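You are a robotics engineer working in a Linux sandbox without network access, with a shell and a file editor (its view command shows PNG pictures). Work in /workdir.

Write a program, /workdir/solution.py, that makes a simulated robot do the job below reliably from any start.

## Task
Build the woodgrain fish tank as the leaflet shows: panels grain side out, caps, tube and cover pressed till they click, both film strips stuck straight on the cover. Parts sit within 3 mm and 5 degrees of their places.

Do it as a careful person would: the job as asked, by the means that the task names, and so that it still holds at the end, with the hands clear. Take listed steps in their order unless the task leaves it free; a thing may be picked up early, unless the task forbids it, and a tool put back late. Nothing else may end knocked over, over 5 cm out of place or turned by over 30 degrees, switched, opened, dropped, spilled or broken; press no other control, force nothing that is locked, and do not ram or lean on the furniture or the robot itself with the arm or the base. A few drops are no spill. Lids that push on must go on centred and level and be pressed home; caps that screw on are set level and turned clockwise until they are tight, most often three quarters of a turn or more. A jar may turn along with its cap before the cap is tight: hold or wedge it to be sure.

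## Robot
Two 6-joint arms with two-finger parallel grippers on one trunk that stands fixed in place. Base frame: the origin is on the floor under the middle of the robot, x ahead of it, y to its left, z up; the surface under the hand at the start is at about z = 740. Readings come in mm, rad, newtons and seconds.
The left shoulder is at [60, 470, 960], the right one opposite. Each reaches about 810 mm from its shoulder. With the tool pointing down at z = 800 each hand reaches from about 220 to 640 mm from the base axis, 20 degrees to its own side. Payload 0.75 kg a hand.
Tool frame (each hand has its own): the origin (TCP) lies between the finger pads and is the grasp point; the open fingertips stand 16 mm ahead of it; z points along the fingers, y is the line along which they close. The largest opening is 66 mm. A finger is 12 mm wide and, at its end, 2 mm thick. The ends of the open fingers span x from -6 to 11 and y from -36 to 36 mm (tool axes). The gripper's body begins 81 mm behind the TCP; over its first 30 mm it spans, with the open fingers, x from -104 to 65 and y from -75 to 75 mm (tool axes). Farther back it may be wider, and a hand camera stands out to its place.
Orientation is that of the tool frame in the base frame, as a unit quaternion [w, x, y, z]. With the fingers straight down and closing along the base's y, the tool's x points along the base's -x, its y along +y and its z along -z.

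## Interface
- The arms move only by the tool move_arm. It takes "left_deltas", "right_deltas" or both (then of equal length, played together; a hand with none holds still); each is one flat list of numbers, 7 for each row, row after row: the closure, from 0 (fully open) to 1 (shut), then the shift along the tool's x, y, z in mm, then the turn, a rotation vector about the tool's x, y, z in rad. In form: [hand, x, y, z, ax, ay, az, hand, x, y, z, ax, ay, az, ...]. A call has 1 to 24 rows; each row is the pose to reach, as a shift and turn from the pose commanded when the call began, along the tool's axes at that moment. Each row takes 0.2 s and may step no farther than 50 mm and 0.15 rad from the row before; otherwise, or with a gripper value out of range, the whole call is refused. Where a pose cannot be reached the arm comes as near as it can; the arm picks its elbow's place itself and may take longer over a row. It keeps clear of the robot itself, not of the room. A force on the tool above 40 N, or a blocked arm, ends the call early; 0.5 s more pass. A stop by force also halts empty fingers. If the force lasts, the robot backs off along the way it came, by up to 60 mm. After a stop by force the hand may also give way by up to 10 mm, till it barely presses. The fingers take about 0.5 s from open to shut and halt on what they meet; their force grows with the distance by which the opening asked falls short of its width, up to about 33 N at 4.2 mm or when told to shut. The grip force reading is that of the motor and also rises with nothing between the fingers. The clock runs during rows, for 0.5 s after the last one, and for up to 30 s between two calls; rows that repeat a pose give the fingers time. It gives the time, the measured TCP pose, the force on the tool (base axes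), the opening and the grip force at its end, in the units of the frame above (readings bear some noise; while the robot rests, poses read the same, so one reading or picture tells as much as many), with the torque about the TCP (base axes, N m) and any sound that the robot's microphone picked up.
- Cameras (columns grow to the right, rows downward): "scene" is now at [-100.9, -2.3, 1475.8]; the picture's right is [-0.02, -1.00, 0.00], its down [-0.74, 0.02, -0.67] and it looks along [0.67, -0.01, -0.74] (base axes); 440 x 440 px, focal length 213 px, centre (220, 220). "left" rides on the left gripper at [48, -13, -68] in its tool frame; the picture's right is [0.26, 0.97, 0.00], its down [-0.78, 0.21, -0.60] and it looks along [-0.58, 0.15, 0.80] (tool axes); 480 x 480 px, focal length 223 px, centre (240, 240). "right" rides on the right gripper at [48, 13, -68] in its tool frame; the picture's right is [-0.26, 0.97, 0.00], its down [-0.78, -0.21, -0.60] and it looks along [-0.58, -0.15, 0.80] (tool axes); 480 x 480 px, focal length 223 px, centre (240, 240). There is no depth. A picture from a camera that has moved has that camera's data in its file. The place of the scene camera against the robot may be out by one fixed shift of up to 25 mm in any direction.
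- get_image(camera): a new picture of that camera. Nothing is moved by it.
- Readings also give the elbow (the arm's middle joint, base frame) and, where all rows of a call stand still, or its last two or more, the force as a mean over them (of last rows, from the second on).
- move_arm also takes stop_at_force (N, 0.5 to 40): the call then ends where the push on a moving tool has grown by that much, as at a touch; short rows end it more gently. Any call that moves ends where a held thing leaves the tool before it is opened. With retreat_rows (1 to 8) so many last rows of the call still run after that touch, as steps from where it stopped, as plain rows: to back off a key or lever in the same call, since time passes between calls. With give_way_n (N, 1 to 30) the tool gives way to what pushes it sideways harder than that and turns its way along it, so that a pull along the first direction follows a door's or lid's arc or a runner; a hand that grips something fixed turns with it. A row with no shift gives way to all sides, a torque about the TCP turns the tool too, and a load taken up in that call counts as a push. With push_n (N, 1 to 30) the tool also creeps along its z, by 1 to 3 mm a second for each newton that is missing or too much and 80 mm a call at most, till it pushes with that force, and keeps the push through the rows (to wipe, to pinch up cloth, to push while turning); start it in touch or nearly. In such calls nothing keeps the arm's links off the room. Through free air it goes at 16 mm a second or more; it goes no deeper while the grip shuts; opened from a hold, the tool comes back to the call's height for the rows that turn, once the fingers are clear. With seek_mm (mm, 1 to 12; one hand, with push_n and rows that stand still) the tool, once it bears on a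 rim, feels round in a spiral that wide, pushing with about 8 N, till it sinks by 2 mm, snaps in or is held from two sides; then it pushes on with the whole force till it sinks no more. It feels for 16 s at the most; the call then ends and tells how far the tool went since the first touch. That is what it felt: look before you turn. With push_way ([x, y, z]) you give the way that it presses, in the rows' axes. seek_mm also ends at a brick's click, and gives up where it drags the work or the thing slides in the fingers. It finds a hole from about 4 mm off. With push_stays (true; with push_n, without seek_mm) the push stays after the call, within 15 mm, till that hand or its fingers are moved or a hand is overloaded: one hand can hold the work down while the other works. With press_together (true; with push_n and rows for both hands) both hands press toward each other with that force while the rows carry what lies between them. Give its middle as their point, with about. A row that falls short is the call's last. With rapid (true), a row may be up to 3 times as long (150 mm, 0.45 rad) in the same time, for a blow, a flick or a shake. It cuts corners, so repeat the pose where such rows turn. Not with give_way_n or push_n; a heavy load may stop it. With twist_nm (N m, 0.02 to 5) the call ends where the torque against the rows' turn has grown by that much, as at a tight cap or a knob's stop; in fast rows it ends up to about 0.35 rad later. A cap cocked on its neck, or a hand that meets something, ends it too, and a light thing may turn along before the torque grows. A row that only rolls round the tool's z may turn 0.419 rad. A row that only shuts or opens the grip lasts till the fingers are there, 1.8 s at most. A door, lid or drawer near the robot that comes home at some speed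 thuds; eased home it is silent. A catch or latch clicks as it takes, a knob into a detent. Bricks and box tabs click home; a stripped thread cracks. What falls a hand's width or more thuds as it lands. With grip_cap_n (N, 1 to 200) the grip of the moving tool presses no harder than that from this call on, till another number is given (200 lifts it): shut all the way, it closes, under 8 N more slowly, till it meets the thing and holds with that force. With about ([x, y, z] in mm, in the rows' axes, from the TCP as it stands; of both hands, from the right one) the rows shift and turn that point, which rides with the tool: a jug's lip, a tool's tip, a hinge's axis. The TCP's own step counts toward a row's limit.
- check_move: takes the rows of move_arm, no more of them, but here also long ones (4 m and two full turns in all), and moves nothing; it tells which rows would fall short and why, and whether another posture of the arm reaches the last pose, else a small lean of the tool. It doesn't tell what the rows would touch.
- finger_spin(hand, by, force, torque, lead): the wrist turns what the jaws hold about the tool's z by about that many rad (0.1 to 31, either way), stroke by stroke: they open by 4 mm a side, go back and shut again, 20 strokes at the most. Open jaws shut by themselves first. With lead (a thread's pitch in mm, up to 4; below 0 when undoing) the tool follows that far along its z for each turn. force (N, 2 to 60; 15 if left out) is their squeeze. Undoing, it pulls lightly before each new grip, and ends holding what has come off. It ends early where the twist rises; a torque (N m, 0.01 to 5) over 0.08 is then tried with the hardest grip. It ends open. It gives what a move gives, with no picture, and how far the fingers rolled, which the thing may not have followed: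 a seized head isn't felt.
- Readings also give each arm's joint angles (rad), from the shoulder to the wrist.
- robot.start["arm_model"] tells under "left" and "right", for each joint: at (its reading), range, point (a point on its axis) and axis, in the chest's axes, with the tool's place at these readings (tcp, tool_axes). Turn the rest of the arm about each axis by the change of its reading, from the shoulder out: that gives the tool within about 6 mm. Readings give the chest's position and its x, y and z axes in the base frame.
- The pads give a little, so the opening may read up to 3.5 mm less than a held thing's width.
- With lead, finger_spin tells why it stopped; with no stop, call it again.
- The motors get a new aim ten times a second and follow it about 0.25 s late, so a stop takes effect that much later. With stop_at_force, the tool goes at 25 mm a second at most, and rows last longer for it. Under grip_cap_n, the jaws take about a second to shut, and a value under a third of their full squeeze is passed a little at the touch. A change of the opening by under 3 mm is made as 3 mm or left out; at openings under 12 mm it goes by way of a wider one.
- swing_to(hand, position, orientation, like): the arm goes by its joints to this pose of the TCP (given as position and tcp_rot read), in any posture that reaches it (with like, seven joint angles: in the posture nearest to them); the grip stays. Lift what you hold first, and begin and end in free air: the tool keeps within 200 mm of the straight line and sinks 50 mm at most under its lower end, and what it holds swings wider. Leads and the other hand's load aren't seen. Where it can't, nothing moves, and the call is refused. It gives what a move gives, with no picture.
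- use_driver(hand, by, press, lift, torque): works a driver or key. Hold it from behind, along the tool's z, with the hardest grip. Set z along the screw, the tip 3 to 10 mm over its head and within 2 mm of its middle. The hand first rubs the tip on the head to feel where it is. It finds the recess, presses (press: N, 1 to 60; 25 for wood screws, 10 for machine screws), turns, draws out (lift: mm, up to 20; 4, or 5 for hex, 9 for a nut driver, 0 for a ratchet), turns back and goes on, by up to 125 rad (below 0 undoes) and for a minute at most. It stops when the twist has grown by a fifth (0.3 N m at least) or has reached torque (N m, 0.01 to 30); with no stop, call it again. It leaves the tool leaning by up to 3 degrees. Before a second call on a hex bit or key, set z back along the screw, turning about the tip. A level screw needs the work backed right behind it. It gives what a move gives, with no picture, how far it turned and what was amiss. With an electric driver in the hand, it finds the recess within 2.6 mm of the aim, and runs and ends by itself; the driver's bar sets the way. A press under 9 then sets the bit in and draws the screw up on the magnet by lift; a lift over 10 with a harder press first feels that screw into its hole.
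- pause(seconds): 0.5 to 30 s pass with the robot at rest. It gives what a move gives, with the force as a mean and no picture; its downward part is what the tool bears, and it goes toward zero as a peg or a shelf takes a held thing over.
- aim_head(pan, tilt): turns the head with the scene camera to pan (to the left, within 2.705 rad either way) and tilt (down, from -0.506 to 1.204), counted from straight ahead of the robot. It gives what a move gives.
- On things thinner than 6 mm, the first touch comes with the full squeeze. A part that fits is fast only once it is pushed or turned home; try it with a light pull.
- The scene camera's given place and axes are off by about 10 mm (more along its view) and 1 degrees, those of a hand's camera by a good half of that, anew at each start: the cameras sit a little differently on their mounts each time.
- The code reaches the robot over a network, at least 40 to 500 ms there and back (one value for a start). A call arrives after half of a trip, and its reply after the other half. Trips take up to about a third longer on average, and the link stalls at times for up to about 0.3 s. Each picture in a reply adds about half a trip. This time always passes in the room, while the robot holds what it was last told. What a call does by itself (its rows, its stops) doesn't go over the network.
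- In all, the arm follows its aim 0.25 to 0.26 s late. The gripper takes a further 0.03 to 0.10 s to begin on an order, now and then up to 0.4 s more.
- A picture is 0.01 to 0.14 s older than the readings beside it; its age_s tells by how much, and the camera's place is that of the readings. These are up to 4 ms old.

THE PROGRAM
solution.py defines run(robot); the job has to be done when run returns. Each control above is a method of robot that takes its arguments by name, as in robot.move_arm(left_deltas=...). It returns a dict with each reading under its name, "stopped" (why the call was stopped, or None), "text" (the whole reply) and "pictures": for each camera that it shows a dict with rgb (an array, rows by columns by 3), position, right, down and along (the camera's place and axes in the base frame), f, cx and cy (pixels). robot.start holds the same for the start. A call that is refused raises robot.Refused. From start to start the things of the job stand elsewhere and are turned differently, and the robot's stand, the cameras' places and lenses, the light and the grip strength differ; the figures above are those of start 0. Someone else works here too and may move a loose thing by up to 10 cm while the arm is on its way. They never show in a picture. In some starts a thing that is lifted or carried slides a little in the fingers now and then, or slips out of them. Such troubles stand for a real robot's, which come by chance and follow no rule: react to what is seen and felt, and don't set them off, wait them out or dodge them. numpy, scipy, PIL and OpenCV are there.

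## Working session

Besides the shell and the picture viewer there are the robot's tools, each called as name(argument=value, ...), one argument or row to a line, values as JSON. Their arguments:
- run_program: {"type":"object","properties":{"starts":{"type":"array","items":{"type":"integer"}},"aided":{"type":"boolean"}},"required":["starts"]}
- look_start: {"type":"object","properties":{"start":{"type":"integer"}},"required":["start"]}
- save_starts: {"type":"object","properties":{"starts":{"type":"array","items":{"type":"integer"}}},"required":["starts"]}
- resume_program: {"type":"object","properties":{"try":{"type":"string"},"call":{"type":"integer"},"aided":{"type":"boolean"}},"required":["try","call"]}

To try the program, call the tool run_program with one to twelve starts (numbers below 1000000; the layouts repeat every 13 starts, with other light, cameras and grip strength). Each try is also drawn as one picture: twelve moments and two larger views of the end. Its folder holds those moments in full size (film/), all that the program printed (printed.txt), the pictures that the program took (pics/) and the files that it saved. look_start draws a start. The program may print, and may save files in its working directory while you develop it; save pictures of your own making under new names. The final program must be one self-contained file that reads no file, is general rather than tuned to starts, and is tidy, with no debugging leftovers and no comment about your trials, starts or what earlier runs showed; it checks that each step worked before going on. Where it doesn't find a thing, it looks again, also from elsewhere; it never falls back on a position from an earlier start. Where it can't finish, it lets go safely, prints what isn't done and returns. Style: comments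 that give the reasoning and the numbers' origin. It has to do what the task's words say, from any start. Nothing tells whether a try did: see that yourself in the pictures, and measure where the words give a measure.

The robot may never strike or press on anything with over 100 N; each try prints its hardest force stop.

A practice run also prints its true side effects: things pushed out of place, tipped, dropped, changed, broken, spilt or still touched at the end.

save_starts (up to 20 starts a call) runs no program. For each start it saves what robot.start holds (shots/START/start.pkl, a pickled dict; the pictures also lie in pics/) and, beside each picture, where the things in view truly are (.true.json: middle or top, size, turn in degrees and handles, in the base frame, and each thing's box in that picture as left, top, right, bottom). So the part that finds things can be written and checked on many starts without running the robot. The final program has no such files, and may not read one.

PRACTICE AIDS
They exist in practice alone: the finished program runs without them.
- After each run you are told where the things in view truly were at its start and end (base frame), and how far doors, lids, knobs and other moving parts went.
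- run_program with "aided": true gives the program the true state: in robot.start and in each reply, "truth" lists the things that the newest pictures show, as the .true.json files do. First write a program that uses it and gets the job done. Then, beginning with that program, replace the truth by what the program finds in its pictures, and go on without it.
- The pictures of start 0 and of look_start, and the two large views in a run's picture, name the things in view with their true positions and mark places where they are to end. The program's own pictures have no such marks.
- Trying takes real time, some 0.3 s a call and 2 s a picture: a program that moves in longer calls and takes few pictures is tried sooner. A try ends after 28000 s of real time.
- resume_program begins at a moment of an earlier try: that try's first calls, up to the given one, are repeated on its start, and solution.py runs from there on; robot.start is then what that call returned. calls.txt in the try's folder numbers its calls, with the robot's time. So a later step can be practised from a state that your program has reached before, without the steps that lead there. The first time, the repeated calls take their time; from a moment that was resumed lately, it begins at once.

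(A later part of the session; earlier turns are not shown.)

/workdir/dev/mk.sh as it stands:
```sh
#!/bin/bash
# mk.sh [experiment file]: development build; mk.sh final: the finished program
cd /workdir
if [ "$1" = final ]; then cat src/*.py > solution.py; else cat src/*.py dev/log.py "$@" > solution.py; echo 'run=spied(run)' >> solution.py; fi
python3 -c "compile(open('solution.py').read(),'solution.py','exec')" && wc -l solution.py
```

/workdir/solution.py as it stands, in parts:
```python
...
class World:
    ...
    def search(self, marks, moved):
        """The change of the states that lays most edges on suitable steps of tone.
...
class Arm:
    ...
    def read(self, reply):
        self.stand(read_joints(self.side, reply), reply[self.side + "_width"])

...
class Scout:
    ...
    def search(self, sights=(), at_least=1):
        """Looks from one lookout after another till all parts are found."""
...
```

```bash
cd /workdir && dev/mk.sh final && tar czf bak/27.tgz src && python3 - <<'E'
import re,ast,collections
s=open('solution.py').read(); L=s.split('\n')
print('long',[(i+1,len(l)) for i,l in enumerate(L) if len(l)>135])
t=ast.parse(s)
for n in t.body:
    if isinstance(n,(ast.FunctionDef,ast.ClassDef)):
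        i=n.lineno-2-len(n.decorator_list)
        while L[i].startswith('#'): i-=1
        if L[i] or L[i-1] : print('spacing before',n.name,n.lineno)
        if L[n.end_lineno:n.end_lineno+2]!=['',''] and n.end_lineno<len(L)-1: print('after',n.name)
print('triple',[i for i in range(len(L)-3) if L[i:i+3]==['','','']])
words=collections.Counter(re.findall(r'[A-Za-z_]\w*',s))
defs=[n.name for n in ast.walk(t) if isinstance(n,(ast.FunctionDef,ast.ClassDef))]+[x.id for n in t.body if isinstance(n,ast.Assign) for g in n.targets for x in ast.walk(g) if isinstance(x,ast.Name)]
print('unused',[d for d in defs if words[d]<2])
print([ (i+1,l) for i,l in enumerate(L) if re.search(r'\b(trial|earlier run|start \d|debug|dbg|TODO)\b',l,re.I)])
E
sed -n 1,60p solution.py; python3 -m pyflakes solution.py 2>&1 | head
```

```text
2746 solution.py
long []
spacing before unit 30
spacing before finger_shape 234
spacing before Node 377
spacing before Trouble 759
after find
spacing before Room 1469
spacing before Handler 1921
after Finisher
spacing before Worker 2708
triple []
unused ['run']
[(2728, '    todo = [("finding the kit", worker.get_bearings), ("the plinth", worker.prepare)]'), (2731, '            todo.append(("making room for the film", worker.prepare))'), (2732, '        todo.append((name, worker.advance, parts, seat))'), (2733, '    todo += [(f"{doing} the film strip on the {name}", step, place) for name, place in FILM_PLACES.items()'), (2736, '        while todo:'), (2737, '            worker.persist(*todo[0][1:])'), (2738, '            del todo[0]'), (2741, '        print(f"Gave up: {trouble}. Not done: {\', \'.join(name for name, *_ in todo)}.")')]
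"""Builds the woodgrain fish tank in the leaflet's order: panels, caps, tank, hood, tube, cover, film strips.

The arms' readings are off by more than the parts' play, so no part is placed by them alone. Each thing is
modelled by its shape, found by its colour and then followed by its edges in the hands' cameras. While one
hand fits a part, the other watches. Each step is checked, by sight or by its click, before the next begins.
"""

import collections
import contextlib
import copy
import functools
import itertools
import re

import cv2
import numpy as np
from scipy import ndimage
from scipy.optimize import linprog
from scipy.spatial import ConvexHull
from scipy.spatial.transform import Rotation

DEG = np.pi / 180
EX, EY, EZ = np.eye(3)


# ----------------------------------------------------------------------------
# Poses (4 x 4 matrices, mm) and twists (shift, then rotation vector)
# ----------------------------------------------------------------------------

def unit(v):
    v = np.asarray(v, float)
    return v / (np.linalg.norm(v, axis=-1, keepdims=True) + 1e-12)


def shift(x=0.0, y=0.0, z=0.0):
    T = np.eye(4)
    T[:3, 3] = x, y, z
    return T


def turn(axis, angle):
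    """A turn about axis 0, 1 or 2."""
    i, j = (axis + 1) % 3, (axis + 2) % 3
    T = np.eye(4)
    T[i, i] = T[j, j] = np.cos(angle)
    T[j, i] = np.sin(angle)
    T[i, j] = -T[j, i]
    return T


def inv(T):
    out = np.eye(4)
    out[:3, :3] = T[:3, :3].T
    out[:3, 3] = -T[:3, :3].T @ T[:3, 3]
    return out


def apply(T, points):
    return np.asarray(points, float) @ T[:3, :3].T + T[:3, 3]
python3.13: No module named pyflakes
```

```bash
cd /workdir && for f in src/*.py; do python3 - $f <<'E'
import sys
s=open(sys.argv[1]).read(); print(sys.argv[1],len(s)-len(s.lstrip('\n')),len(s)-len(s.rstrip('\n')))
E
done; sed -n 1458,1470p solution.py; sed -n 2698,2709p solution.py
```

```text
src/10_geom.py 0 3
src/20_shapes.py 0 3
src/25_parts.py 0 3
src/30_vision.py 0 3
src/40_arm.py 0 3
src/45_bench.py 0 3
src/50_find.py 0 1
src/55_plan.py 0 3
src/60_skills.py 0 3
src/65_handle.py 0 3
src/70_build.py 0 3
src/75_film.py 0 1
src/80_job.py 0 1
            if result[1] > 0.9:
                break
    part.mark(bool(results))
    if results:
        bench.restore(max(results, key=lambda result: result[0])[2])
        for sight, body in itertools.product(sights, part.group):
            sight.add(body)
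# ----------------------------------------------------------------------------
# Planning: clear ways, good viewpoints, and which hand takes a part how.
# ----------------------------------------------------------------------------

class Room:
    """All that stands in a hand's way, as (piece, pose) pairs. A plan once made is checked
            self.dab(strip, half, arm)
        self.rig.grip({arm: OPEN for arm in arms})
        self.bench.plinth.unsettle(1)
        share = self.see_strip(strip, self.bench.cover.pose @ place, 0, [2, 2, 0.2, 0.1, 0.3, 1])
        require(share > 0.4, "the film strip doesn't lie flat")
        return True
# ----------------------------------------------------------------------------
# The job
# ----------------------------------------------------------------------------

class Worker(Finisher):
    def prepare(self):
```

```bash
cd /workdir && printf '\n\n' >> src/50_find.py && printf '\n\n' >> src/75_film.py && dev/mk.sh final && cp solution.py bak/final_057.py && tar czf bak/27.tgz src
```

```text
2750 solution.py
```

run_program(
  starts=[222,223,224,225,226,227,228,229,230,231,232,233],
)

```text
start 222: the program ran to its end; ended at 1222 s after 605 calls; force stops 0; side effects: none; picture: runs/057_start222/film.png
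truly, at the start (base frame, mm): fish tank plinth middle [548.0, 47.0, 777.0], turned -89.0 degrees; long woodgrain panel middle [440.0, 326.0, 777.0], turned -89.0 degrees; long woodgrain panel middle [478.0, 326.0, 777.0], turned -89.0 degrees; short woodgrain panel middle [364.0, 325.0, 777.0], turned -89.0 degrees; short woodgrain panel middle [402.0, 326.0, 777.0], turned -89.0 degrees; small clear tank middle [582.0, 317.0, 809.0], turned -89.0 degrees; small tank hood middle [630.0, -256.0, 764.0], turned -10.0 degrees; small woodgrain film strip middle [358.0, 45.0, 772.0], turned -89.0 degrees; small woodgrain film strip middle [413.0, 46.0, 772.0], turned -89.0 degrees; corner cap middle [366.0, -59.0, 758.0], turned -95.0 degrees; corner cap middle [419.0, -128.0, 758.0], turned 9.0 degrees; corner cap middle [455.0, -133.0, 758.0], turned -104.0 degrees; corner cap middle [580.0, -110.0, 758.0], turned 71.0 degrees; lamp tube middle [386.0, -255.0, 768.0], turned -89.0 degrees; light cover middle [467.0, -334.0, 764.0], turned -88.0 degrees; wooden tube rest middle [386.0, -255.0, 761.0], turned -89.0 degrees
truly, at the end (base frame, mm): fish tank plinth middle [512.0, 22.0, 777.0], turned -87.0 degrees; long woodgrain panel middle [445.0, 19.0, 777.0], turned -87.0 degrees; short woodgrain panel middle [507.0, 130.0, 777.0], turned -177.0 degrees; short woodgrain panel middle [516.0, -84.0, 777.0], turned 2.0 degrees; small clear tank middle [512.0, 23.0, 817.0], turned -88.0 degrees; small tank hood middle [513.0, 22.0, 887.0], turned -87.0 degrees; small woodgrain film strip middle [554.0, 25.0, 912.0], turned -87.0 degrees; small woodgrain film strip middle [526.0, 25.0, 901.0], turned -87.0 degrees; corner cap middle [439.0, 127.0, 807.0], turned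 -51.0 degrees; light cover middle [543.0, 24.0, 896.0], turned -87.0 degrees; wooden panel stand middle [418.0, 326.0, 758.0], turned -89.0 degrees; wooden tube rest middle [386.0, -255.0, 761.0], turned -89.0 degrees; folded teal t-shirt middle [529.0, -719.0, 769.0], turned -89.0 degrees
The fish tank is built.

start 223: the program ran to its end; ended at 1107 s after 556 calls; force stops 0; side effects: none; picture: runs/057_start223/film.png
truly, at the start (base frame, mm): fish tank plinth middle [500.0, 50.0, 777.0], turned -90.0 degrees; long woodgrain panel middle [394.0, 330.0, 777.0], turned -90.0 degrees; long woodgrain panel middle [432.0, 330.0, 777.0], turned -90.0 degrees; short woodgrain panel middle [318.0, 330.0, 777.0], turned -90.0 degrees; short woodgrain panel middle [356.0, 330.0, 777.0], turned -90.0 degrees; small clear tank middle [537.0, 320.0, 809.0], turned -90.0 degrees; small tank hood middle [540.0, -250.0, 764.0], turned -90.0 degrees; small woodgrain film strip middle [310.0, 50.0, 772.0], turned -90.0 degrees; small woodgrain film strip middle [365.0, 50.0, 772.0], turned -90.0 degrees; corner cap middle [366.0, 191.0, 758.0], turned 52.0 degrees; corner cap middle [359.0, -83.0, 758.0], turned 98.0 degrees; corner cap middle [415.0, -102.0, 758.0], turned -90.0 degrees; corner cap middle [364.0, -127.0, 758.0], turned 159.0 degrees; lamp tube middle [335.0, -250.0, 768.0], turned -90.0 degrees; light cover middle [417.0, -250.0, 764.0], turned -90.0 degrees; wooden tube rest middle [335.0, -250.0, 761.0], turned -90.0 degrees
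truly, at the end (base frame, mm): fish tank plinth middle [485.0, 41.0, 777.0], turned -90.0 degrees; long woodgrain panel middle [418.0, 41.0, 777.0], turned -90.0 degrees; short woodgrain panel middle [486.0, -65.0, 777.0], turned 0.0 degrees; short woodgrain panel middle [485.0, 148.0, 777.0], turned -179.0 degrees; small clear tank middle [486.0, 41.0, 817.0], turned -89.0 degrees; small tank hood middle [485.0, 40.0, 887.0], turned -89.0 degrees; small woodgrain film strip middle [526.0, 40.0, 912.0], turned -90.0 degrees; small woodgrain film strip middle [499.0, 39.0, 901.0], turned -90.0 degrees; corner cap middle [417.0, 148.0, 807.0], turned -169.0 degrees; light cover middle [515.0, 40.0, 896.0], turned -90.0 degrees; wooden panel stand middle [375.0, 330.0, 758.0], turned -90.0 degrees; wooden tube rest middle [335.0, -250.0, 761.0], turned -90.0 degrees; folded teal t-shirt middle [479.0, -719.0, 769.0], turned -89.0 degrees; folded teal t-shirt middle [496.0, -714.0, 749.0], turned -91.0 degrees
The fish tank is built.

start 224: the program ran to its end; ended at 1988 s after 785 calls; force stops 1, the hardest at 96 N; side effects: aq hood on the floor; aq tube on the floor; aq cover on the floor; aq film0 on the floor; picture: runs/057_start224/film.png
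truly, at the start (base frame, mm): fish tank plinth middle [546.0, 25.0, 777.0], turned -81.0 degrees; long woodgrain panel middle [444.0, 280.0, 777.0], turned -90.0 degrees; long woodgrain panel middle [482.0, 280.0, 777.0], turned -90.0 degrees; short woodgrain panel middle [368.0, 280.0, 777.0], turned -90.0 degrees; short woodgrain panel middle [406.0, 280.0, 777.0], turned -90.0 degrees; small clear tank middle [587.0, 270.0, 809.0], turned -90.0 degrees; small tank hood middle [676.0, -338.0, 763.0], turned -94.0 degrees; small woodgrain film strip middle [360.0, 0.0, 772.0], turned -90.0 degrees; small woodgrain film strip middle [415.0, 0.0, 772.0], turned -90.0 degrees; corner cap middle [384.0, 86.0, 758.0], turned -150.0 degrees; corner cap middle [561.0, -138.0, 758.0], turned 163.0 degrees; corner cap middle [519.0, -217.0, 758.0], turned 96.0 degrees; corner cap middle [592.0, -173.0, 758.0], turned 12.0 degrees; lamp tube middle [385.0, -300.0, 768.0], turned -90.0 degrees; light cover middle [467.0, -300.0, 764.0], turned -90.0 degrees; waxed film block middle [388.0, 0.0, 761.0], turned -90.0 degrees
truly, at the end (base frame, mm): fish tank plinth middle [520.0, -7.0, 777.0], turned -96.0 degrees; long woodgrain panel middle [587.0, -14.0, 777.0], turned 84.0 degrees; long woodgrain panel middle [454.0, 0.0, 777.0], turned -96.0 degrees; short woodgrain panel middle [531.0, 100.0, 777.0], turned 174.0 degrees; short woodgrain panel middle [509.0, -112.0, 777.0], turned -6.0 degrees; small clear tank middle [520.0, -6.0, 817.0], turned -96.0 degrees; small tank hood middle [365.0, 50.0, 19.0], turned 48.0 degrees; small woodgrain film strip middle [317.0, -486.0, 948.0], turned 76.0 degrees; corner cap middle [463.0, 107.0, 807.0], turned 145.0 degrees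; corner cap middle [443.0, -107.0, 807.0], turned 77.0 degrees; wooden tube rest middle [385.0, -300.0, 761.0], turned -90.0 degrees; wooden panel stand middle [422.0, 281.0, 758.0], turned -90.0 degrees
Gave up: the hood isn't on the tank. Not done: pressing the film strip on the slope.

start 225: the program ran to its end; ended at 1109 s after 582 calls; force stops 0; side effects: none; picture: runs/057_start225/film.png
truly, at the start (base frame, mm): fish tank plinth middle [534.0, 95.0, 777.0], turned -90.0 degrees; long woodgrain panel middle [394.0, 380.0, 777.0], turned -90.0 degrees; long woodgrain panel middle [432.0, 380.0, 777.0], turned -90.0 degrees; short woodgrain panel middle [318.0, 380.0, 777.0], turned -90.0 degrees; short woodgrain panel middle [356.0, 380.0, 777.0], turned -90.0 degrees; small clear tank middle [537.0, 370.0, 809.0], turned -90.0 degrees; small tank hood middle [589.0, -282.0, 764.0], turned -117.0 degrees; small woodgrain film strip middle [310.0, 100.0, 772.0], turned -90.0 degrees; small woodgrain film strip middle [365.0, 100.0, 772.0], turned -90.0 degrees; corner cap middle [336.0, 9.0, 758.0], turned -164.0 degrees; corner cap middle [550.0, -68.0, 758.0], turned 78.0 degrees; corner cap middle [587.0, -45.0, 758.0], turned -172.0 degrees; corner cap middle [433.0, -65.0, 758.0], turned -135.0 degrees; lamp tube middle [335.0, -200.0, 768.0], turned -90.0 degrees; light cover middle [417.0, -200.0, 764.0], turned -90.0 degrees; wooden tube rest middle [335.0, -200.0, 761.0], turned -90.0 degrees
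truly, at the end (base frame, mm): fish tank plinth middle [472.0, 88.0, 777.0], turned -90.0 degrees; long woodgrain panel middle [405.0, 88.0, 777.0], turned -90.0 degrees; small clear tank middle [473.0, 88.0, 817.0], turned -90.0 degrees; small tank hood middle [473.0, 88.0, 887.0], turned -90.0 degrees; small woodgrain film strip middle [514.0, 88.0, 912.0], turned -89.0 degrees; small woodgrain film strip middle [485.0, 87.0, 900.0], turned -89.0 degrees; light cover middle [503.0, 88.0, 896.0], turned -90.0 degrees; wooden panel stand middle [374.0, 380.0, 758.0], turned -90.0 degrees; wooden tube rest middle [335.0, -200.0, 761.0], turned -90.0 degrees; folded teal t-shirt middle [479.0, -669.0, 769.0], turned -89.0 degrees; folded teal t-shirt middle [496.0, -664.0, 749.0], turned -91.0 degrees
The fish tank is built.

start 226: the program ran to its end; ended at 1721 s after 724 calls; force stops 0; side effects: none; picture: runs/057_start226/film.png
truly, at the start (base frame, mm): fish tank plinth middle [483.0, 122.0, 777.0], turned -84.0 degrees; long woodgrain panel middle [394.0, 380.0, 777.0], turned -90.0 degrees; long woodgrain panel middle [432.0, 380.0, 777.0], turned -90.0 degrees; short woodgrain panel middle [318.0, 380.0, 777.0], turned -90.0 degrees; short woodgrain panel middle [356.0, 380.0, 777.0], turned -90.0 degrees; small clear tank middle [537.0, 370.0, 809.0], turned -90.0 degrees; small tank hood middle [599.0, -252.0, 764.0], turned 179.0 degrees; small woodgrain film strip middle [310.0, 100.0, 772.0], turned -90.0 degrees; small woodgrain film strip middle [365.0, 100.0, 772.0], turned -90.0 degrees; corner cap middle [323.0, -89.0, 758.0], turned 101.0 degrees; corner cap middle [588.0, -48.0, 758.0], turned 33.0 degrees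; corner cap middle [605.0, -101.0, 758.0], turned -17.0 degrees; corner cap middle [633.0, -131.0, 748.0], turned -104.0 degrees; lamp tube middle [335.0, -200.0, 768.0], turned -90.0 degrees; light cover middle [417.0, -200.0, 764.0], turned -90.0 degrees; wooden tube rest middle [335.0, -200.0, 761.0], turned -90.0 degrees
truly, at the end (base frame, mm): fish tank plinth middle [478.0, 88.0, 777.0], turned -92.0 degrees; long woodgrain panel middle [411.0, 91.0, 777.0], turned -92.0 degrees; small clear tank middle [477.0, 88.0, 817.0], turned -92.0 degrees; small tank hood middle [478.0, 87.0, 887.0], turned -92.0 degrees; small woodgrain film strip middle [519.0, 85.0, 912.0], turned -92.0 degrees; small woodgrain film strip middle [492.0, 85.0, 901.0], turned -92.0 degrees; light cover middle [508.0, 86.0, 896.0], turned -92.0 degrees; wooden panel stand middle [377.0, 380.0, 758.0], turned -90.0 degrees; folded teal t-shirt middle [479.0, -669.0, 769.0], turned -89.0 degrees; wooden tube rest middle [331.0, -200.0, 761.0], turned -90.0 degrees; folded teal t-shirt middle [496.0, -664.0, 749.0], turned -91.0 degrees
The fish tank is built.

start 227: the program ran to its end; ended at 1302 s after 613 calls; force stops 0; side effects: none; picture: runs/057_start227/film.png
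truly, at the start (base frame, mm): fish tank plinth middle [545.0, 19.0, 777.0], turned -85.0 degrees; long woodgrain panel middle [444.0, 280.0, 777.0], turned -90.0 degrees; long woodgrain panel middle [482.0, 280.0, 777.0], turned -90.0 degrees; short woodgrain panel middle [368.0, 280.0, 777.0], turned -90.0 degrees; short woodgrain panel middle [406.0, 280.0, 777.0], turned -90.0 degrees; small clear tank middle [587.0, 270.0, 809.0], turned -90.0 degrees; small tank hood middle [627.0, -358.0, 764.0], turned 102.0 degrees; small woodgrain film strip middle [360.0, 0.0, 772.0], turned -90.0 degrees; small woodgrain film strip middle [415.0, 0.0, 772.0], turned -90.0 degrees; corner cap middle [327.0, -169.0, 758.0], turned -146.0 degrees; corner cap middle [559.0, -188.0, 758.0], turned -172.0 degrees; corner cap middle [492.0, -154.0, 758.0], turned 127.0 degrees; corner cap middle [618.0, -175.0, 758.0], turned -91.0 degrees; lamp tube middle [385.0, -300.0, 768.0], turned -90.0 degrees; light cover middle [467.0, -300.0, 764.0], turned -90.0 degrees; wooden tube rest middle [385.0, -300.0, 761.0], turned -90.0 degrees
truly, at the end (base frame, mm): fish tank plinth middle [516.0, -25.0, 777.0], turned -94.0 degrees; long woodgrain panel middle [449.0, -20.0, 777.0], turned -94.0 degrees; short woodgrain panel middle [509.0, -132.0, 777.0], turned -4.0 degrees; short woodgrain panel middle [523.0, 82.0, 777.0], turned 176.0 degrees; small clear tank middle [517.0, -26.0, 817.0], turned -94.0 degrees; small tank hood middle [518.0, -27.0, 887.0], turned -94.0 degrees; small woodgrain film strip middle [559.0, -31.0, 912.0], turned -94.0 degrees; small woodgrain film strip middle [530.0, -27.0, 900.0], turned -93.0 degrees; corner cap middle [442.0, -128.0,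 807.0], turned -140.0 degrees; light cover middle [548.0, -29.0, 896.0], turned -94.0 degrees; wooden tube rest middle [385.0, -300.0, 761.0], turned -90.0 degrees; wooden panel stand middle [424.0, 281.0, 758.0], turned -90.0 degrees
The fish tank is built.

start 228: the program ran to its end; ended at 1261 s after 572 calls; force stops 0; side effects: none; picture: runs/057_start228/film.png
truly, at the start (base frame, mm): fish tank plinth middle [531.0, 50.0, 777.0], turned -94.0 degrees; long woodgrain panel middle [394.0, 330.0, 777.0], turned -90.0 degrees; long woodgrain panel middle [432.0, 330.0, 777.0], turned -90.0 degrees; short woodgrain panel middle [318.0, 330.0, 777.0], turned -90.0 degrees; short woodgrain panel middle [356.0, 330.0, 777.0], turned -90.0 degrees; small clear tank middle [537.0, 320.0, 809.0], turned -90.0 degrees; small tank hood middle [572.0, -307.0, 764.0], turned -83.0 degrees; small woodgrain film strip middle [310.0, 50.0, 772.0], turned -90.0 degrees; small woodgrain film strip middle [365.0, 50.0, 772.0], turned -90.0 degrees; corner cap middle [478.0, -156.0, 758.0], turned 42.0 degrees; corner cap middle [544.0, -163.0, 758.0], turned 115.0 degrees; corner cap middle [501.0, -98.0, 758.0], turned -176.0 degrees; lamp tube middle [335.0, -250.0, 768.0], turned -90.0 degrees; light cover middle [417.0, -250.0, 764.0], turned -90.0 degrees; wooden tube rest middle [335.0, -250.0, 761.0], turned -90.0 degrees; waxed film block middle [337.0, 50.0, 761.0], turned -90.0 degrees
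truly, at the end (base frame, mm): fish tank plinth middle [473.0, 36.0, 777.0], turned -90.0 degrees; long woodgrain panel middle [406.0, 37.0, 777.0], turned -90.0 degrees; short woodgrain panel middle [473.0, -70.0, 777.0], turned 0.0 degrees; short woodgrain panel middle [475.0, 143.0, 777.0], turned 180.0 degrees; small clear tank middle [474.0, 37.0, 817.0], turned -91.0 degrees; small tank hood middle [474.0, 36.0, 887.0], turned -91.0 degrees; small woodgrain film strip middle [515.0, 35.0, 912.0], turned -90.0 degrees; small woodgrain film strip middle [487.0, 36.0, 901.0], turned -91.0 degrees; corner cap middle [407.0, 145.0, 807.0], turned 87.0 degrees; light cover middle [504.0, 36.0, 896.0], turned -90.0 degrees; wooden panel stand middle [374.0, 331.0, 758.0], turned -90.0 degrees; wooden tube rest middle [336.0, -249.0, 761.0], turned -91.0 degrees; folded teal t-shirt middle [479.0, -719.0, 769.0], turned -89.0 degrees; folded teal t-shirt middle [496.0, -714.0, 749.0], turned -91.0 degrees
The fish tank is built.

start 229: the program ran to its end; ended at 1395 s after 634 calls; force stops 0; side effects: none; picture: runs/057_start229/film.png
truly, at the start (base frame, mm): fish tank plinth middle [565.0, 31.0, 777.0], turned 88.0 degrees; long woodgrain panel middle [444.0, 330.0, 777.0], turned -90.0 degrees; long woodgrain panel middle [482.0, 330.0, 777.0], turned -90.0 degrees; short woodgrain panel middle [368.0, 330.0, 777.0], turned -90.0 degrees; short woodgrain panel middle [406.0, 330.0, 777.0], turned -90.0 degrees; small clear tank middle [587.0, 320.0, 809.0], turned -90.0 degrees; small tank hood middle [612.0, -297.0, 764.0], turned -96.0 degrees; small woodgrain film strip middle [360.0, 50.0, 772.0], turned -90.0 degrees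; small woodgrain film strip middle [415.0, 50.0, 772.0], turned -90.0 degrees; corner cap middle [373.0, -40.0, 758.0], turned -10.0 degrees; corner cap middle [415.0, -102.0, 758.0], turned -90.0 degrees; corner cap middle [615.0, -139.0, 758.0], turned 172.0 degrees; corner cap middle [576.0, -116.0, 758.0], turned 153.0 degrees; lamp tube middle [385.0, -250.0, 768.0], turned -90.0 degrees; light cover middle [467.0, -250.0, 764.0], turned -90.0 degrees; waxed film block middle [387.0, 50.0, 761.0], turned -90.0 degrees
truly, at the end (base frame, mm): fish tank plinth middle [524.0, 44.0, 777.0], turned 92.0 degrees; long woodgrain panel middle [457.0, 42.0, 777.0], turned -88.0 degrees; short woodgrain panel middle [527.0, -62.0, 777.0], turned 2.0 degrees; small clear tank middle [524.0, 44.0, 817.0], turned -88.0 degrees; small tank hood middle [525.0, 45.0, 887.0], turned -88.0 degrees; small woodgrain film strip middle [566.0, 46.0, 911.0], turned -88.0 degrees; small woodgrain film strip middle [537.0, 44.0, 900.0], turned -88.0 degrees; light cover middle [555.0, 46.0, 896.0], turned -88.0 degrees; wooden panel stand middle [423.0, 331.0, 758.0], turned -90.0 degrees; wooden tube rest middle [386.0, -250.0, 761.0], turned -90.0 degrees; folded teal t-shirt middle [529.0, -719.0, 769.0], turned -89.0 degrees
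The fish tank is built.

start 230: the program ran to its end; ended at 1225 s after 566 calls; force stops 0; side effects: none; picture: runs/057_start230/film.png
truly, at the start (base frame, mm): fish tank plinth middle [483.0, 58.0, 777.0], turned 87.0 degrees; long woodgrain panel middle [395.0, 324.0, 777.0], turned -90.0 degrees; long woodgrain panel middle [433.0, 324.0, 777.0], turned -90.0 degrees; short woodgrain panel middle [319.0, 324.0, 777.0], turned -90.0 degrees; short woodgrain panel middle [357.0, 324.0, 777.0], turned -90.0 degrees; small clear tank middle [538.0, 313.0, 809.0], turned -90.0 degrees; small tank hood middle [538.0, -257.0, 764.0], turned -90.0 degrees; small woodgrain film strip middle [309.0, 44.0, 772.0], turned -90.0 degrees; small woodgrain film strip middle [364.0, 44.0, 772.0], turned -90.0 degrees; corner cap middle [287.0, -153.0, 758.0], turned 79.0 degrees; corner cap middle [385.0, -129.0, 758.0], turned 89.0 degrees; corner cap middle [566.0, -88.0, 758.0], turned 179.0 degrees; corner cap middle [439.0, -131.0, 758.0], turned 167.0 degrees; lamp tube middle [333.0, -256.0, 768.0], turned -90.0 degrees; light cover middle [415.0, -256.0, 764.0], turned -90.0 degrees; waxed film block middle [337.0, 44.0, 761.0], turned -90.0 degrees
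truly, at the end (base frame, mm): fish tank plinth middle [477.0, 40.0, 777.0], turned 92.0 degrees; long woodgrain panel middle [410.0, 38.0, 777.0], turned -88.0 degrees; short woodgrain panel middle [474.0, 147.0, 777.0], turned -178.0 degrees; short woodgrain panel middle [479.0, -67.0, 777.0], turned 2.0 degrees; small clear tank middle [478.0, 40.0, 817.0], turned -89.0 degrees; small tank hood middle [477.0, 39.0, 887.0], turned -89.0 degrees; small woodgrain film strip middle [519.0, 39.0, 912.0], turned -88.0 degrees; small woodgrain film strip middle [491.0, 39.0, 901.0], turned -88.0 degrees; corner cap middle [407.0, 146.0, 807.0], turned -112.0 degrees; light cover middle [507.0, 39.0, 896.0], turned -88.0 degrees; wooden panel stand middle [378.0, 324.0, 758.0], turned -91.0 degrees; wooden tube rest middle [333.0, -256.0, 761.0], turned -90.0 degrees; folded teal t-shirt middle [479.0, -719.0, 769.0], turned -89.0 degrees; folded teal t-shirt middle [496.0, -714.0, 749.0], turned -91.0 degrees
The fish tank is built.

start 231: the program ran to its end; ended at 1172 s after 563 calls; force stops 0; side effects: none; picture: runs/057_start231/film.png
truly, at the start (base frame, mm): fish tank plinth middle [500.0, 50.0, 777.0], turned -90.0 degrees; long woodgrain panel middle [394.0, 330.0, 777.0], turned -90.0 degrees; long woodgrain panel middle [432.0, 330.0, 777.0], turned -90.0 degrees; short woodgrain panel middle [318.0, 330.0, 777.0], turned -90.0 degrees; short woodgrain panel middle [356.0, 330.0, 777.0], turned -90.0 degrees; small clear tank middle [537.0, 320.0, 809.0], turned -90.0 degrees; small tank hood middle [590.0, -252.0, 764.0], turned -5.0 degrees; small woodgrain film strip middle [310.0, 50.0, 772.0], turned -90.0 degrees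; small woodgrain film strip middle [365.0, 50.0, 772.0], turned -90.0 degrees; corner cap middle [286.0, -157.0, 758.0], turned 114.0 degrees; corner cap middle [426.0, -113.0, 758.0], turned -43.0 degrees; corner cap middle [525.0, -123.0, 758.0], turned 102.0 degrees; corner cap middle [471.0, -126.0, 758.0], turned 11.0 degrees; lamp tube middle [335.0, -250.0, 768.0], turned -90.0 degrees; light cover middle [417.0, -250.0, 764.0], turned -90.0 degrees; waxed film block middle [338.0, 50.0, 761.0], turned -90.0 degrees
truly, at the end (base frame, mm): fish tank plinth middle [478.0, 41.0, 777.0], turned -88.0 degrees; long woodgrain panel middle [544.0, 43.0, 777.0], turned 92.0 degrees; long woodgrain panel middle [411.0, 37.0, 777.0], turned -88.0 degrees; short woodgrain panel middle [473.0, 148.0, 777.0], turned -178.0 degrees; short woodgrain panel middle [482.0, -66.0, 777.0], turned 2.0 degrees; small clear tank middle [477.0, 41.0, 817.0], turned -88.0 degrees; small tank hood middle [478.0, 40.0, 887.0], turned -88.0 degrees; small woodgrain film strip middle [519.0, 41.0, 912.0], turned -88.0 degrees; small woodgrain film strip middle [491.0, 40.0, 901.0], turned -88.0 degrees; corner cap middle [549.0, -64.0, 807.0], turned -95.0 degrees; light cover middle [508.0, 41.0, 896.0], turned -88.0 degrees; wooden panel stand middle [375.0, 330.0, 758.0], turned -90.0 degrees; wooden tube rest middle [337.0, -250.0, 761.0], turned -91.0 degrees; folded teal t-shirt middle [479.0, -719.0, 769.0], turned -89.0 degrees; folded teal t-shirt middle [496.0, -714.0, 749.0], turned -91.0 degrees
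The fish tank is built.

start 232: the program ran to its end; ended at 1232 s after 606 calls; force stops 0; side effects: none; picture: runs/057_start232/film.png
truly, at the start (base frame, mm): fish tank plinth middle [500.0, 50.0, 777.0], turned -90.0 degrees; long woodgrain panel middle [394.0, 330.0, 777.0], turned -90.0 degrees; long woodgrain panel middle [432.0, 330.0, 777.0], turned -90.0 degrees; short woodgrain panel middle [318.0, 330.0, 777.0], turned -90.0 degrees; short woodgrain panel middle [356.0, 330.0, 777.0], turned -90.0 degrees; small clear tank middle [537.0, 320.0, 809.0], turned -90.0 degrees; small tank hood middle [641.0, -266.0, 763.0], turned 5.0 degrees; small woodgrain film strip middle [310.0, 50.0, 772.0], turned -90.0 degrees; small woodgrain film strip middle [365.0, 50.0, 772.0], turned -90.0 degrees; corner cap middle [356.0, -74.0, 758.0], turned -114.0 degrees; corner cap middle [513.0, -93.0, 758.0], turned -157.0 degrees; corner cap middle [422.0, -114.0, 758.0], turned -76.0 degrees; corner cap middle [596.0, -125.0, 758.0], turned 163.0 degrees; lamp tube middle [335.0, -250.0, 768.0], turned -90.0 degrees; light cover middle [451.0, -264.0, 764.0], turned 101.0 degrees; wooden tube rest middle [335.0, -250.0, 761.0], turned -90.0 degrees
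truly, at the end (base frame, mm): fish tank plinth middle [473.0, 67.0, 777.0], turned -91.0 degrees; long woodgrain panel middle [406.0, 68.0, 777.0], turned -91.0 degrees; short woodgrain panel middle [472.0, -39.0, 777.0], turned -1.0 degrees; small clear tank middle [473.0, 67.0, 817.0], turned -91.0 degrees; small tank hood middle [474.0, 67.0, 887.0], turned -91.0 degrees; small woodgrain film strip middle [515.0, 67.0, 912.0], turned -91.0 degrees; small woodgrain film strip middle [487.0, 66.0, 901.0], turned -91.0 degrees; light cover middle [504.0, 67.0, 896.0], turned -91.0 degrees; wooden panel stand middle [376.0, 330.0, 758.0], turned -90.0 degrees; wooden tube rest middle [337.0, -250.0, 761.0], turned -90.0 degrees; folded teal t-shirt middle [479.0, -719.0, 769.0], turned -89.0 degrees; folded teal t-shirt middle [496.0, -714.0, 749.0], turned -91.0 degrees
The fish tank is built.

start 233: the program ran to its end; ended at 1269 s after 590 calls; force stops 0; side effects: none; picture: runs/057_start233/film.png
truly, at the start (base frame, mm): fish tank plinth middle [550.0, 0.0, 777.0], turned -90.0 degrees; long woodgrain panel middle [444.0, 280.0, 777.0], turned -90.0 degrees; long woodgrain panel middle [482.0, 280.0, 777.0], turned -90.0 degrees; short woodgrain panel middle [368.0, 280.0, 777.0], turned -90.0 degrees; short woodgrain panel middle [406.0, 280.0, 777.0], turned -90.0 degrees; small clear tank middle [587.0, 270.0, 809.0], turned -90.0 degrees; small tank hood middle [670.0, -363.0, 764.0], turned -58.0 degrees; small woodgrain film strip middle [360.0, 0.0, 772.0], turned -90.0 degrees; small woodgrain film strip middle [415.0, 0.0, 772.0], turned -90.0 degrees; corner cap middle [329.0, -261.0, 758.0], turned 141.0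 degrees; corner cap middle [397.0, -194.0, 758.0], turned -180.0 degrees; corner cap middle [393.0, -143.0, 758.0], turned -158.0 degrees; corner cap middle [631.0, -152.0, 758.0], turned -153.0 degrees; lamp tube middle [385.0, -300.0, 768.0], turned -90.0 degrees; light cover middle [467.0, -300.0, 764.0], turned -90.0 degrees; wooden tube rest middle [385.0, -300.0, 761.0], turned -90.0 degrees
truly, at the end (base frame, mm): fish tank plinth middle [525.0, -36.0, 777.0], turned -94.0 degrees; long woodgrain panel middle [591.0, -41.0, 777.0], turned 86.0 degrees; long woodgrain panel middle [458.0, -31.0, 777.0], turned -94.0 degrees; short woodgrain panel middle [518.0, -142.0, 777.0], turned -4.0 degrees; short woodgrain panel middle [533.0, 71.0, 777.0], turned 176.0 degrees; small clear tank middle [525.0, -37.0, 817.0], turned -94.0 degrees; small tank hood middle [526.0, -38.0, 887.0], turned -94.0 degrees; small woodgrain film strip middle [567.0, -41.0, 912.0], turned -94.0 degrees; small woodgrain film strip middle [539.0, -38.0, 900.0], turned -94.0 degrees; light cover middle [556.0, -40.0, 896.0], turned -94.0 degrees; wooden tube rest middle [385.0, -300.0, 761.0], turned -90.0 degrees; wooden panel stand middle [426.0, 280.0, 758.0], turned -90.0 degrees
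The fish tank is built.
```

```bash
cd /workdir; ls runs/057_start224 runs/057_start224/film; ls runs/057_start224/pics | tail -130 | grep png | tr '\n' ' ' | cut -c1-1500; grep -n -i "stop\|force" runs/057_start224/calls.txt | head; sed -n 590,650p runs/057_start224/calls.txt | cut -c1-140
```

```text
runs/057_start224:
calls.txt
film
film.png
pics
printed.txt
solution.py

runs/057_start224/film:
00_0s.png
01_49s.png
02_142s.png
03_233s.png
04_372s.png
05_577s.png
06_884s.png
07_1090s.png
08_1280s.png
09_1516s.png
10_1753s.png
11_1988s.png
710_right.png 712_right.png 714_right.png 716_left.png 717_right.png 718_scene.png 720_left.png 722_left.png 725_right.png 727_right.png 730_left.png 732_left.png 734_left.png 736_left.png 739_right.png 741_right.png 744_right.png 746_right.png 748_left.png 749_right.png 750_scene.png 752_left.png 754_left.png 757_right.png 759_right.png 762_left.png 764_left.png 766_left.png 768_left.png 771_right.png 773_right.png 775_right.png 777_right.png 780_left.png 781_right.png 782_scene.png 784_left.png 786_left.png 789_right.png 791_right.png 794_left.png 796_left.png 798_left.png 800_left.png 803_right.png 805_right.png 807_right.png 809_right.png 811_left.png 813_right.png 814_scene.png 816_left.png 818_left.png 821_right.png 823_right.png 826_left.png 828_left.png 830_left.png 832_left.png 835_right.png 837_right.png 839_right.png 841_right.png 843_left.png 845_right.png 
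590 1263.7 s move_arm
591 1265.8 s move_arm
592 1268.2 s move_arm
593 1268.4 s get_image
594 1268.9 s get_image
595 1270.4 s get_image
596 1270.8 s get_image
597 1276.7 s move_arm
598 1278.2 s move_arm
599 1279.9 s move_arm
600 1280.1 s get_image
601 1284.7 s move_arm
602 1284.9 s get_image
603 1287.8 s move_arm
604 1288.0 s get_image
605 1291.9 s move_arm
606 1296.3 s move_arm
607 1296.6 s get_image
608 1299.4 s move_arm
609 1299.7 s get_image
610 1303.5 s move_arm
611 1336.9 s move_arm
612 1337.2 s get_image
613 1340.5 s move_arm
614 1340.8 s get_image
615 1344.5 s move_arm
616 1344.7 s get_image
617 1347.4 s move_arm
618 1347.7 s get_image
619 1350.5 s move_arm
620 1353.9 s move_arm
621 1354.1 s get_image
622 1357.2 s move_arm
623 1357.5 s get_image
624 1361.2 s move_arm
625 1361.4 s get_image
626 1364.0 s move_arm
627 1364.3 s get_image
628 1367.1 s move_arm
629 1397.4 s get_image
630 1397.9 s get_image
631 1398.4 s get_image
632 1403.0 s move_arm
633 1403.3 s get_image
634 1406.1 s move_arm
635 1406.4 s get_image
636 1410.3 s move_arm
637 1414.6 s move_arm
638 1414.9 s get_image
639 1417.8 s move_arm
640 1418.0 s get_image
641 1421.9 s move_arm
642 1455.2 s move_arm
643 1455.5 s get_image
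644 1458.5 s move_arm
645 1458.8 s get_image
646 1462.5 s move_arm
647 1462.7 s get_image
648 1465.3 s move_arm
649 1465.6 s get_image
650 1468.4 s move_arm
```

View /workdir/runs/057_start224/film.png

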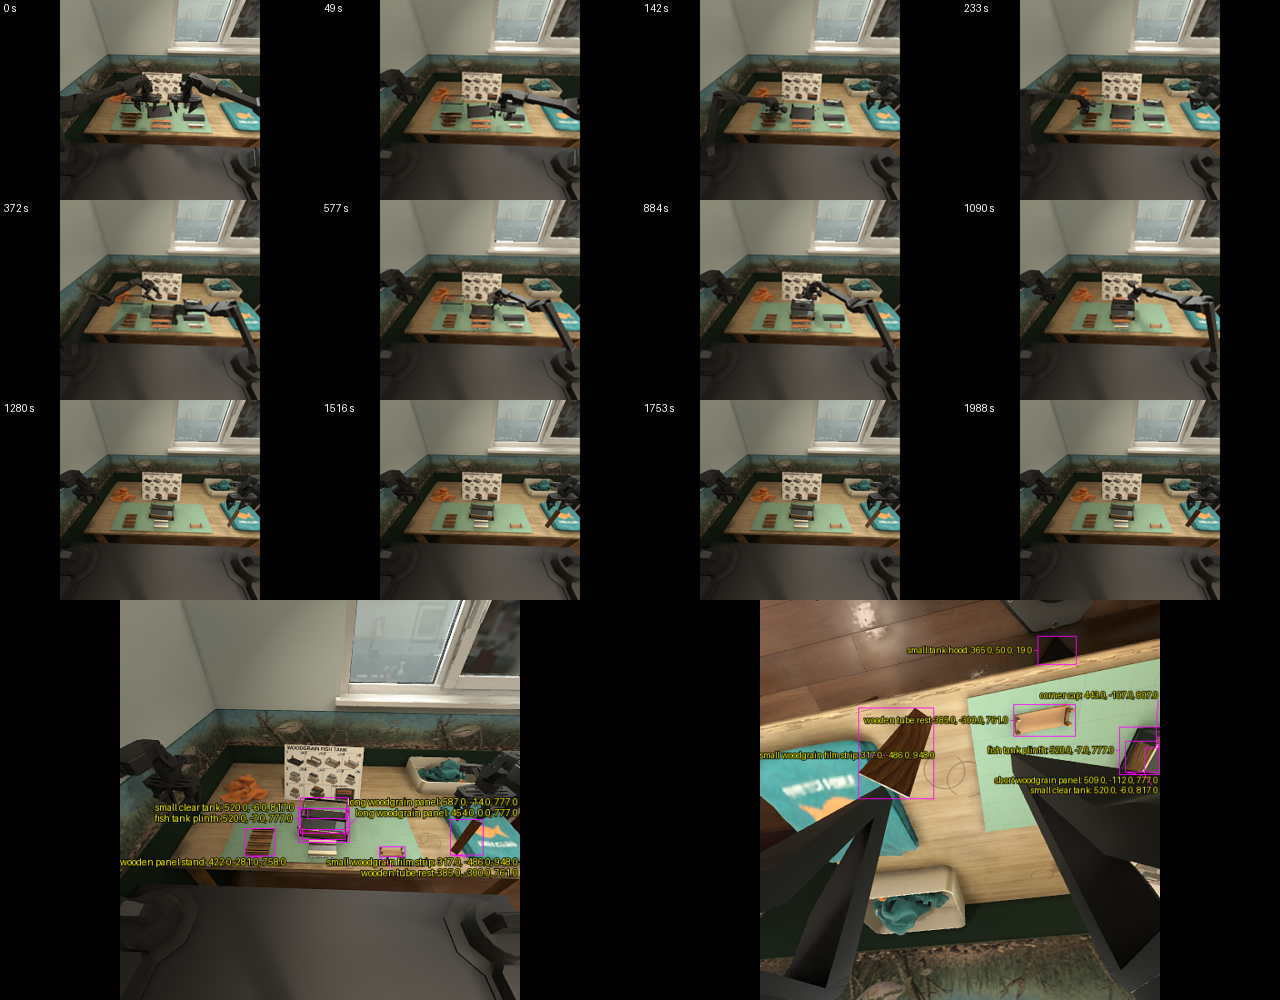

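```bash
cd /workdir && sed -n 530,592p runs/057_start224/calls.txt | awk '{printf "%s %s %s | ", $1,$2,substr($4,1,3)}'; echo; sed -n 530,590p runs/057_start224/calls.txt | grep -v "move_arm$\|get_image$"; ls runs/057_start224/pics | grep png | awk -F_ '$1>560 && $1<660' | tr '\n' ' '; echo; for r in 044_start169 047_start191 049_start198; do echo == $r; grep -B12 -A3 -m1 ">> stopped.*\(40 N\|82 N\|cannot go\)" runs/$r/dbg.txt | cut -c1-190; done; cat dev/pv.py
```

```text
530 1120.6 get | 531 1123.1 mov | 532 1125.3 mov | 533 1126.9 mov | 534 1128.5 mov | 535 1130.4 mov | 536 1132.1 mov | 537 1134.3 mov | 538 1136.5 mov | 539 1138.9 mov | 540 1141.5 mov | 541 1145.0 mov | 542 1146.7 mov | 543 1148.6 mov | 544 1150.5 mov | 545 1152.4 mov | 546 1154.6 mov | 547 1160.2 mov | 548 1162.5 mov | 549 1168.0 mov | 550 1173.8 mov | 551 1179.4 mov | 552 1181.5 mov | 553 1183.5 mov | 554 1183.8 get | 555 1184.5 get | 556 1186.7 mov | 557 1188.5 mov | 558 1190.5 mov | 559 1192.5 mov | 560 1192.8 get | 561 1193.5 get | 562 1195.2 mov | 563 1196.9 mov | 564 1200.1 mov | 565 1201.9 mov | 566 1206.8 mov | 567 1209.2 mov | 568 1210.7 mov | 569 1213.7 mov | 570 1215.3 mov | 571 1217.5 mov | 572 1219.1 mov | 573 1221.8 mov | 574 1223.4 mov | 575 1225.1 mov | 576 1226.7 mov | 577 1230.0 mov | 578 1234.3 mov | 579 1235.2 swi | 580 1236.8 mov | 581 1242.4 mov | 582 1244.2 mov | 583 1247.2 mov | 584 1248.8 mov | 585 1252.4 mov | 586 1254.0 mov | 587 1257.4 mov | 588 1259.0 mov | 589 1262.1 mov | 590 1263.7 mov | 591 1265.8 mov | 592 1268.2 mov | 
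579 1235.2 s swing_to
571_left.png 572_right.png 577_left.png 578_right.png 580_left.png 581_right.png 606_left.png 607_right.png 612_left.png 613_right.png 646_left.png 647_right.png 648_left.png 649_right.png 654_scene.png 656_left.png 658_left.png 
== 044_start169
[451]   look l 0.79/268 film strip 0.58/65
[452]   look r 0.88/307 film strip 0.64/66
[452] see_strip 0.6106870229007634 [-2.7 -1.  12.1 -3.1 11.2 -0.7] 2s
[453] move (0, np.float64(0.37961709998897475), 7) [-2.6  0.3  5.8 -0.9  0.2  0.1] [ 1.  -0.8  0.4] [ 1.9  1.2 -0.3] [(513, -12, 923, 0), (365, 1, 772, 0)] 3s
[454] move (0, np.float64(0.5392235676823458), 4.5) [-2.2  0.   3.9  0.2  0.2  0. ] [ 2.  -0.9  0.3] [-2.3 -0.9 -1.2] [(514, -12, 922, 1), (365, 1, 772, 0)] 2s
[455] move (0, np.float64(0.47665025168026665), 2.5) [-1.9 -0.4  1.6  0.1  0.2 -0. ] [-0.2 -1.  -0.9] [-0.1  1.1 -0.3] [(514, -13, 919, 1), (365, 1, 772, 0)] 3s
[456] move (0, np.float64(0.7631624594967947), -1) [-1.1  0.2  0.5 -0.5  0.1  0.2] [ 1.9 -0.4  1. ] [0.2 0.7 0.9] [(514, -12, 918, 0), (365, 1, 772, 0)] 5s
[457]   look l 0.82/278 cover 0.35/23
[458]   look r 0.86/325 cover 0.62/16
[458] see_strip 0.8613138686131386 [0.7 0.  0.3 0.  0.1 0.5] 3s
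[459] checkpoint
[459] ===== 16 press_film  clock 970.5
[461]   >> stopped in row 7 (right hand): the force on the tool passed its limit at 40 N (the readings are from after the stop); the commanded pose is now the measured one | 
[461] dab film strip left
[476] dab film strip right
[490]   look l 0.97/238 short panel 0.56/18
== 047_start191
[551]   look r 0.86/179 plinth 0.65/23
[551] see_strip 0.7821782178217822 [ 2.2 -0.9 12.   0.6 -2.1 -0.7] 3s
[552] move (0, np.float64(1.9629288042267095), 7) [-1.8 -1.4  8.4  0.2  0.1 -0.4] [ 0.3 -2.2  0.4] [-0.9  1.2 -0.2] [(515, 40, 912, 0), (476, 42, 908, 45)] 2s
[553] move (0, np.float64(1.9063164101734646), 4.5) [-2.6 -0.5  5.7  0.2  0.3 -0.3] [-0.2 -1.2 -1.3] [-1.3  0.2 -1.5] [(515, 40, 912, 0), (478, 43, 907, 45)] 
[554] move (0, np.float64(1.9942858307047155), 2.5) [-0.9  0.   3.8 -0.3  0.1 -0.3] [ 0.9 -1.5 -0.2] [ 0.6  2.5 -1.1] [(515, 40, 912, 0), (481, 44, 907, 45)] 
[555] move (0, np.float64(2.0794253823764106), -1) [ 0.4 -0.   1.5 -0.2 -0.  -0.3] [ 0.  -0.9  1.9] [1.3 2.6 0.1] [(516, 39, 912, 0), (483, 43, 906, 45)] 3s
[556]   look l 0.87/424 short panel 0.59/51
[557]   look r 0.85/175 plinth 0.55/22
[557] see_strip 0.7647058823529411 [ 1.3  0.   0.2 -0.  -0.1 -0.3] 3s
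[558] checkpoint
[558] ===== 18 press_film  clock 1192.7
[560] dab film strip left
[563]   >> stopped in row 10 (right hand): the force on the tool passed its limit at 82 N (the readings are from after the stop); the commanded pose is now the measured one | 
[563] TROUBLE stopped on the way
[571] dab film strip left
[582] dab film strip right
== 049_start198
[579]   look r 0.87/134 finger* 0.12/8
[579] see_strip 0.8585858585858586 [-0.9 -0.9 12.  -0.1  1.9 -1. ] 3s
[580] move (0, np.float64(0.9449986307042417), 7) [-2.7 -0.3  7.7  0.4  0.5  0.1] [-0.6 -2.3 -1.1] [-1.   1.3  0.4] [(559, -13, 912, 0), (519, -10, 909, 44)] 3s
[581] move (0, np.float64(1.030718921124733), 4.5) [-1.3  0.3  5.3  0.7  0.2  0.2] [ 0.3 -1.4 -0.3] [ 0.8  2.  -0.8] [(559, -13, 912, 0), (523, -9, 908, 45)] 2s
[582] move (0, np.float64(0.9086606090237339), 2.5) [-1.3 -0.2  3.5 -0.2  0.2  0.2] [ 0.5 -0.9 -1.3] [-0.2  1.1 -0.5] [(559, -13, 912, 0), (524, -10, 907, 45)] 2s
[583] move (0, np.float64(1.0717540749524188), -1) [ 0.8  0.6  0.8 -0.3  0.1  0.1] [ 1.4 -1.3  1. ] [-0.8  1.6  0. ] [(561, -13, 912, 0), (527, -9, 906, 45)] 4s
[584]   look l 0.80/229 finger* 0.67/9 finger* 0.33/9 plinth 0.61/31 film strip 0.00/11
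[585]   look r 0.88/152 finger* 0.33/9 cap 0.25/8
[585] see_strip 0.905982905982906 [ 0.3  0.   0.5 -0.1  0.2 -0.3] 5s
[586] checkpoint
[586] ===== 18 press_film  clock 1414.1
[588] dab film strip left
[601]   >> stopped in row 1: the simulation cannot go on; the commanded pose is now the measured one | heard: pop
# pv.py run cols size n n n...: montage of a try's saved pictures
import sys,glob,cv2,numpy as np
run,cols,size=sys.argv[1],int(sys.argv[2]),int(sys.argv[3]); ims=[]
for n in sys.argv[4:]:
    for f in sorted(glob.glob(f'/workdir/runs/{run}/pics/{int(n):03d}_*.png')):
        im=cv2.resize(cv2.imread(f),(size,size),interpolation=cv2.INTER_AREA); cv2.putText(im,f.split('/')[-1][:-4],(4,16),0,.55,(0,0,255),2); ims.append(im)
ims+=[0*ims[0]]*(-len(ims)%cols)
cv2.imwrite('/workdir/v/a.png',np.vstack([np.hstack(ims[i:i+cols]) for i in range(0,len(ims),cols)]))
```

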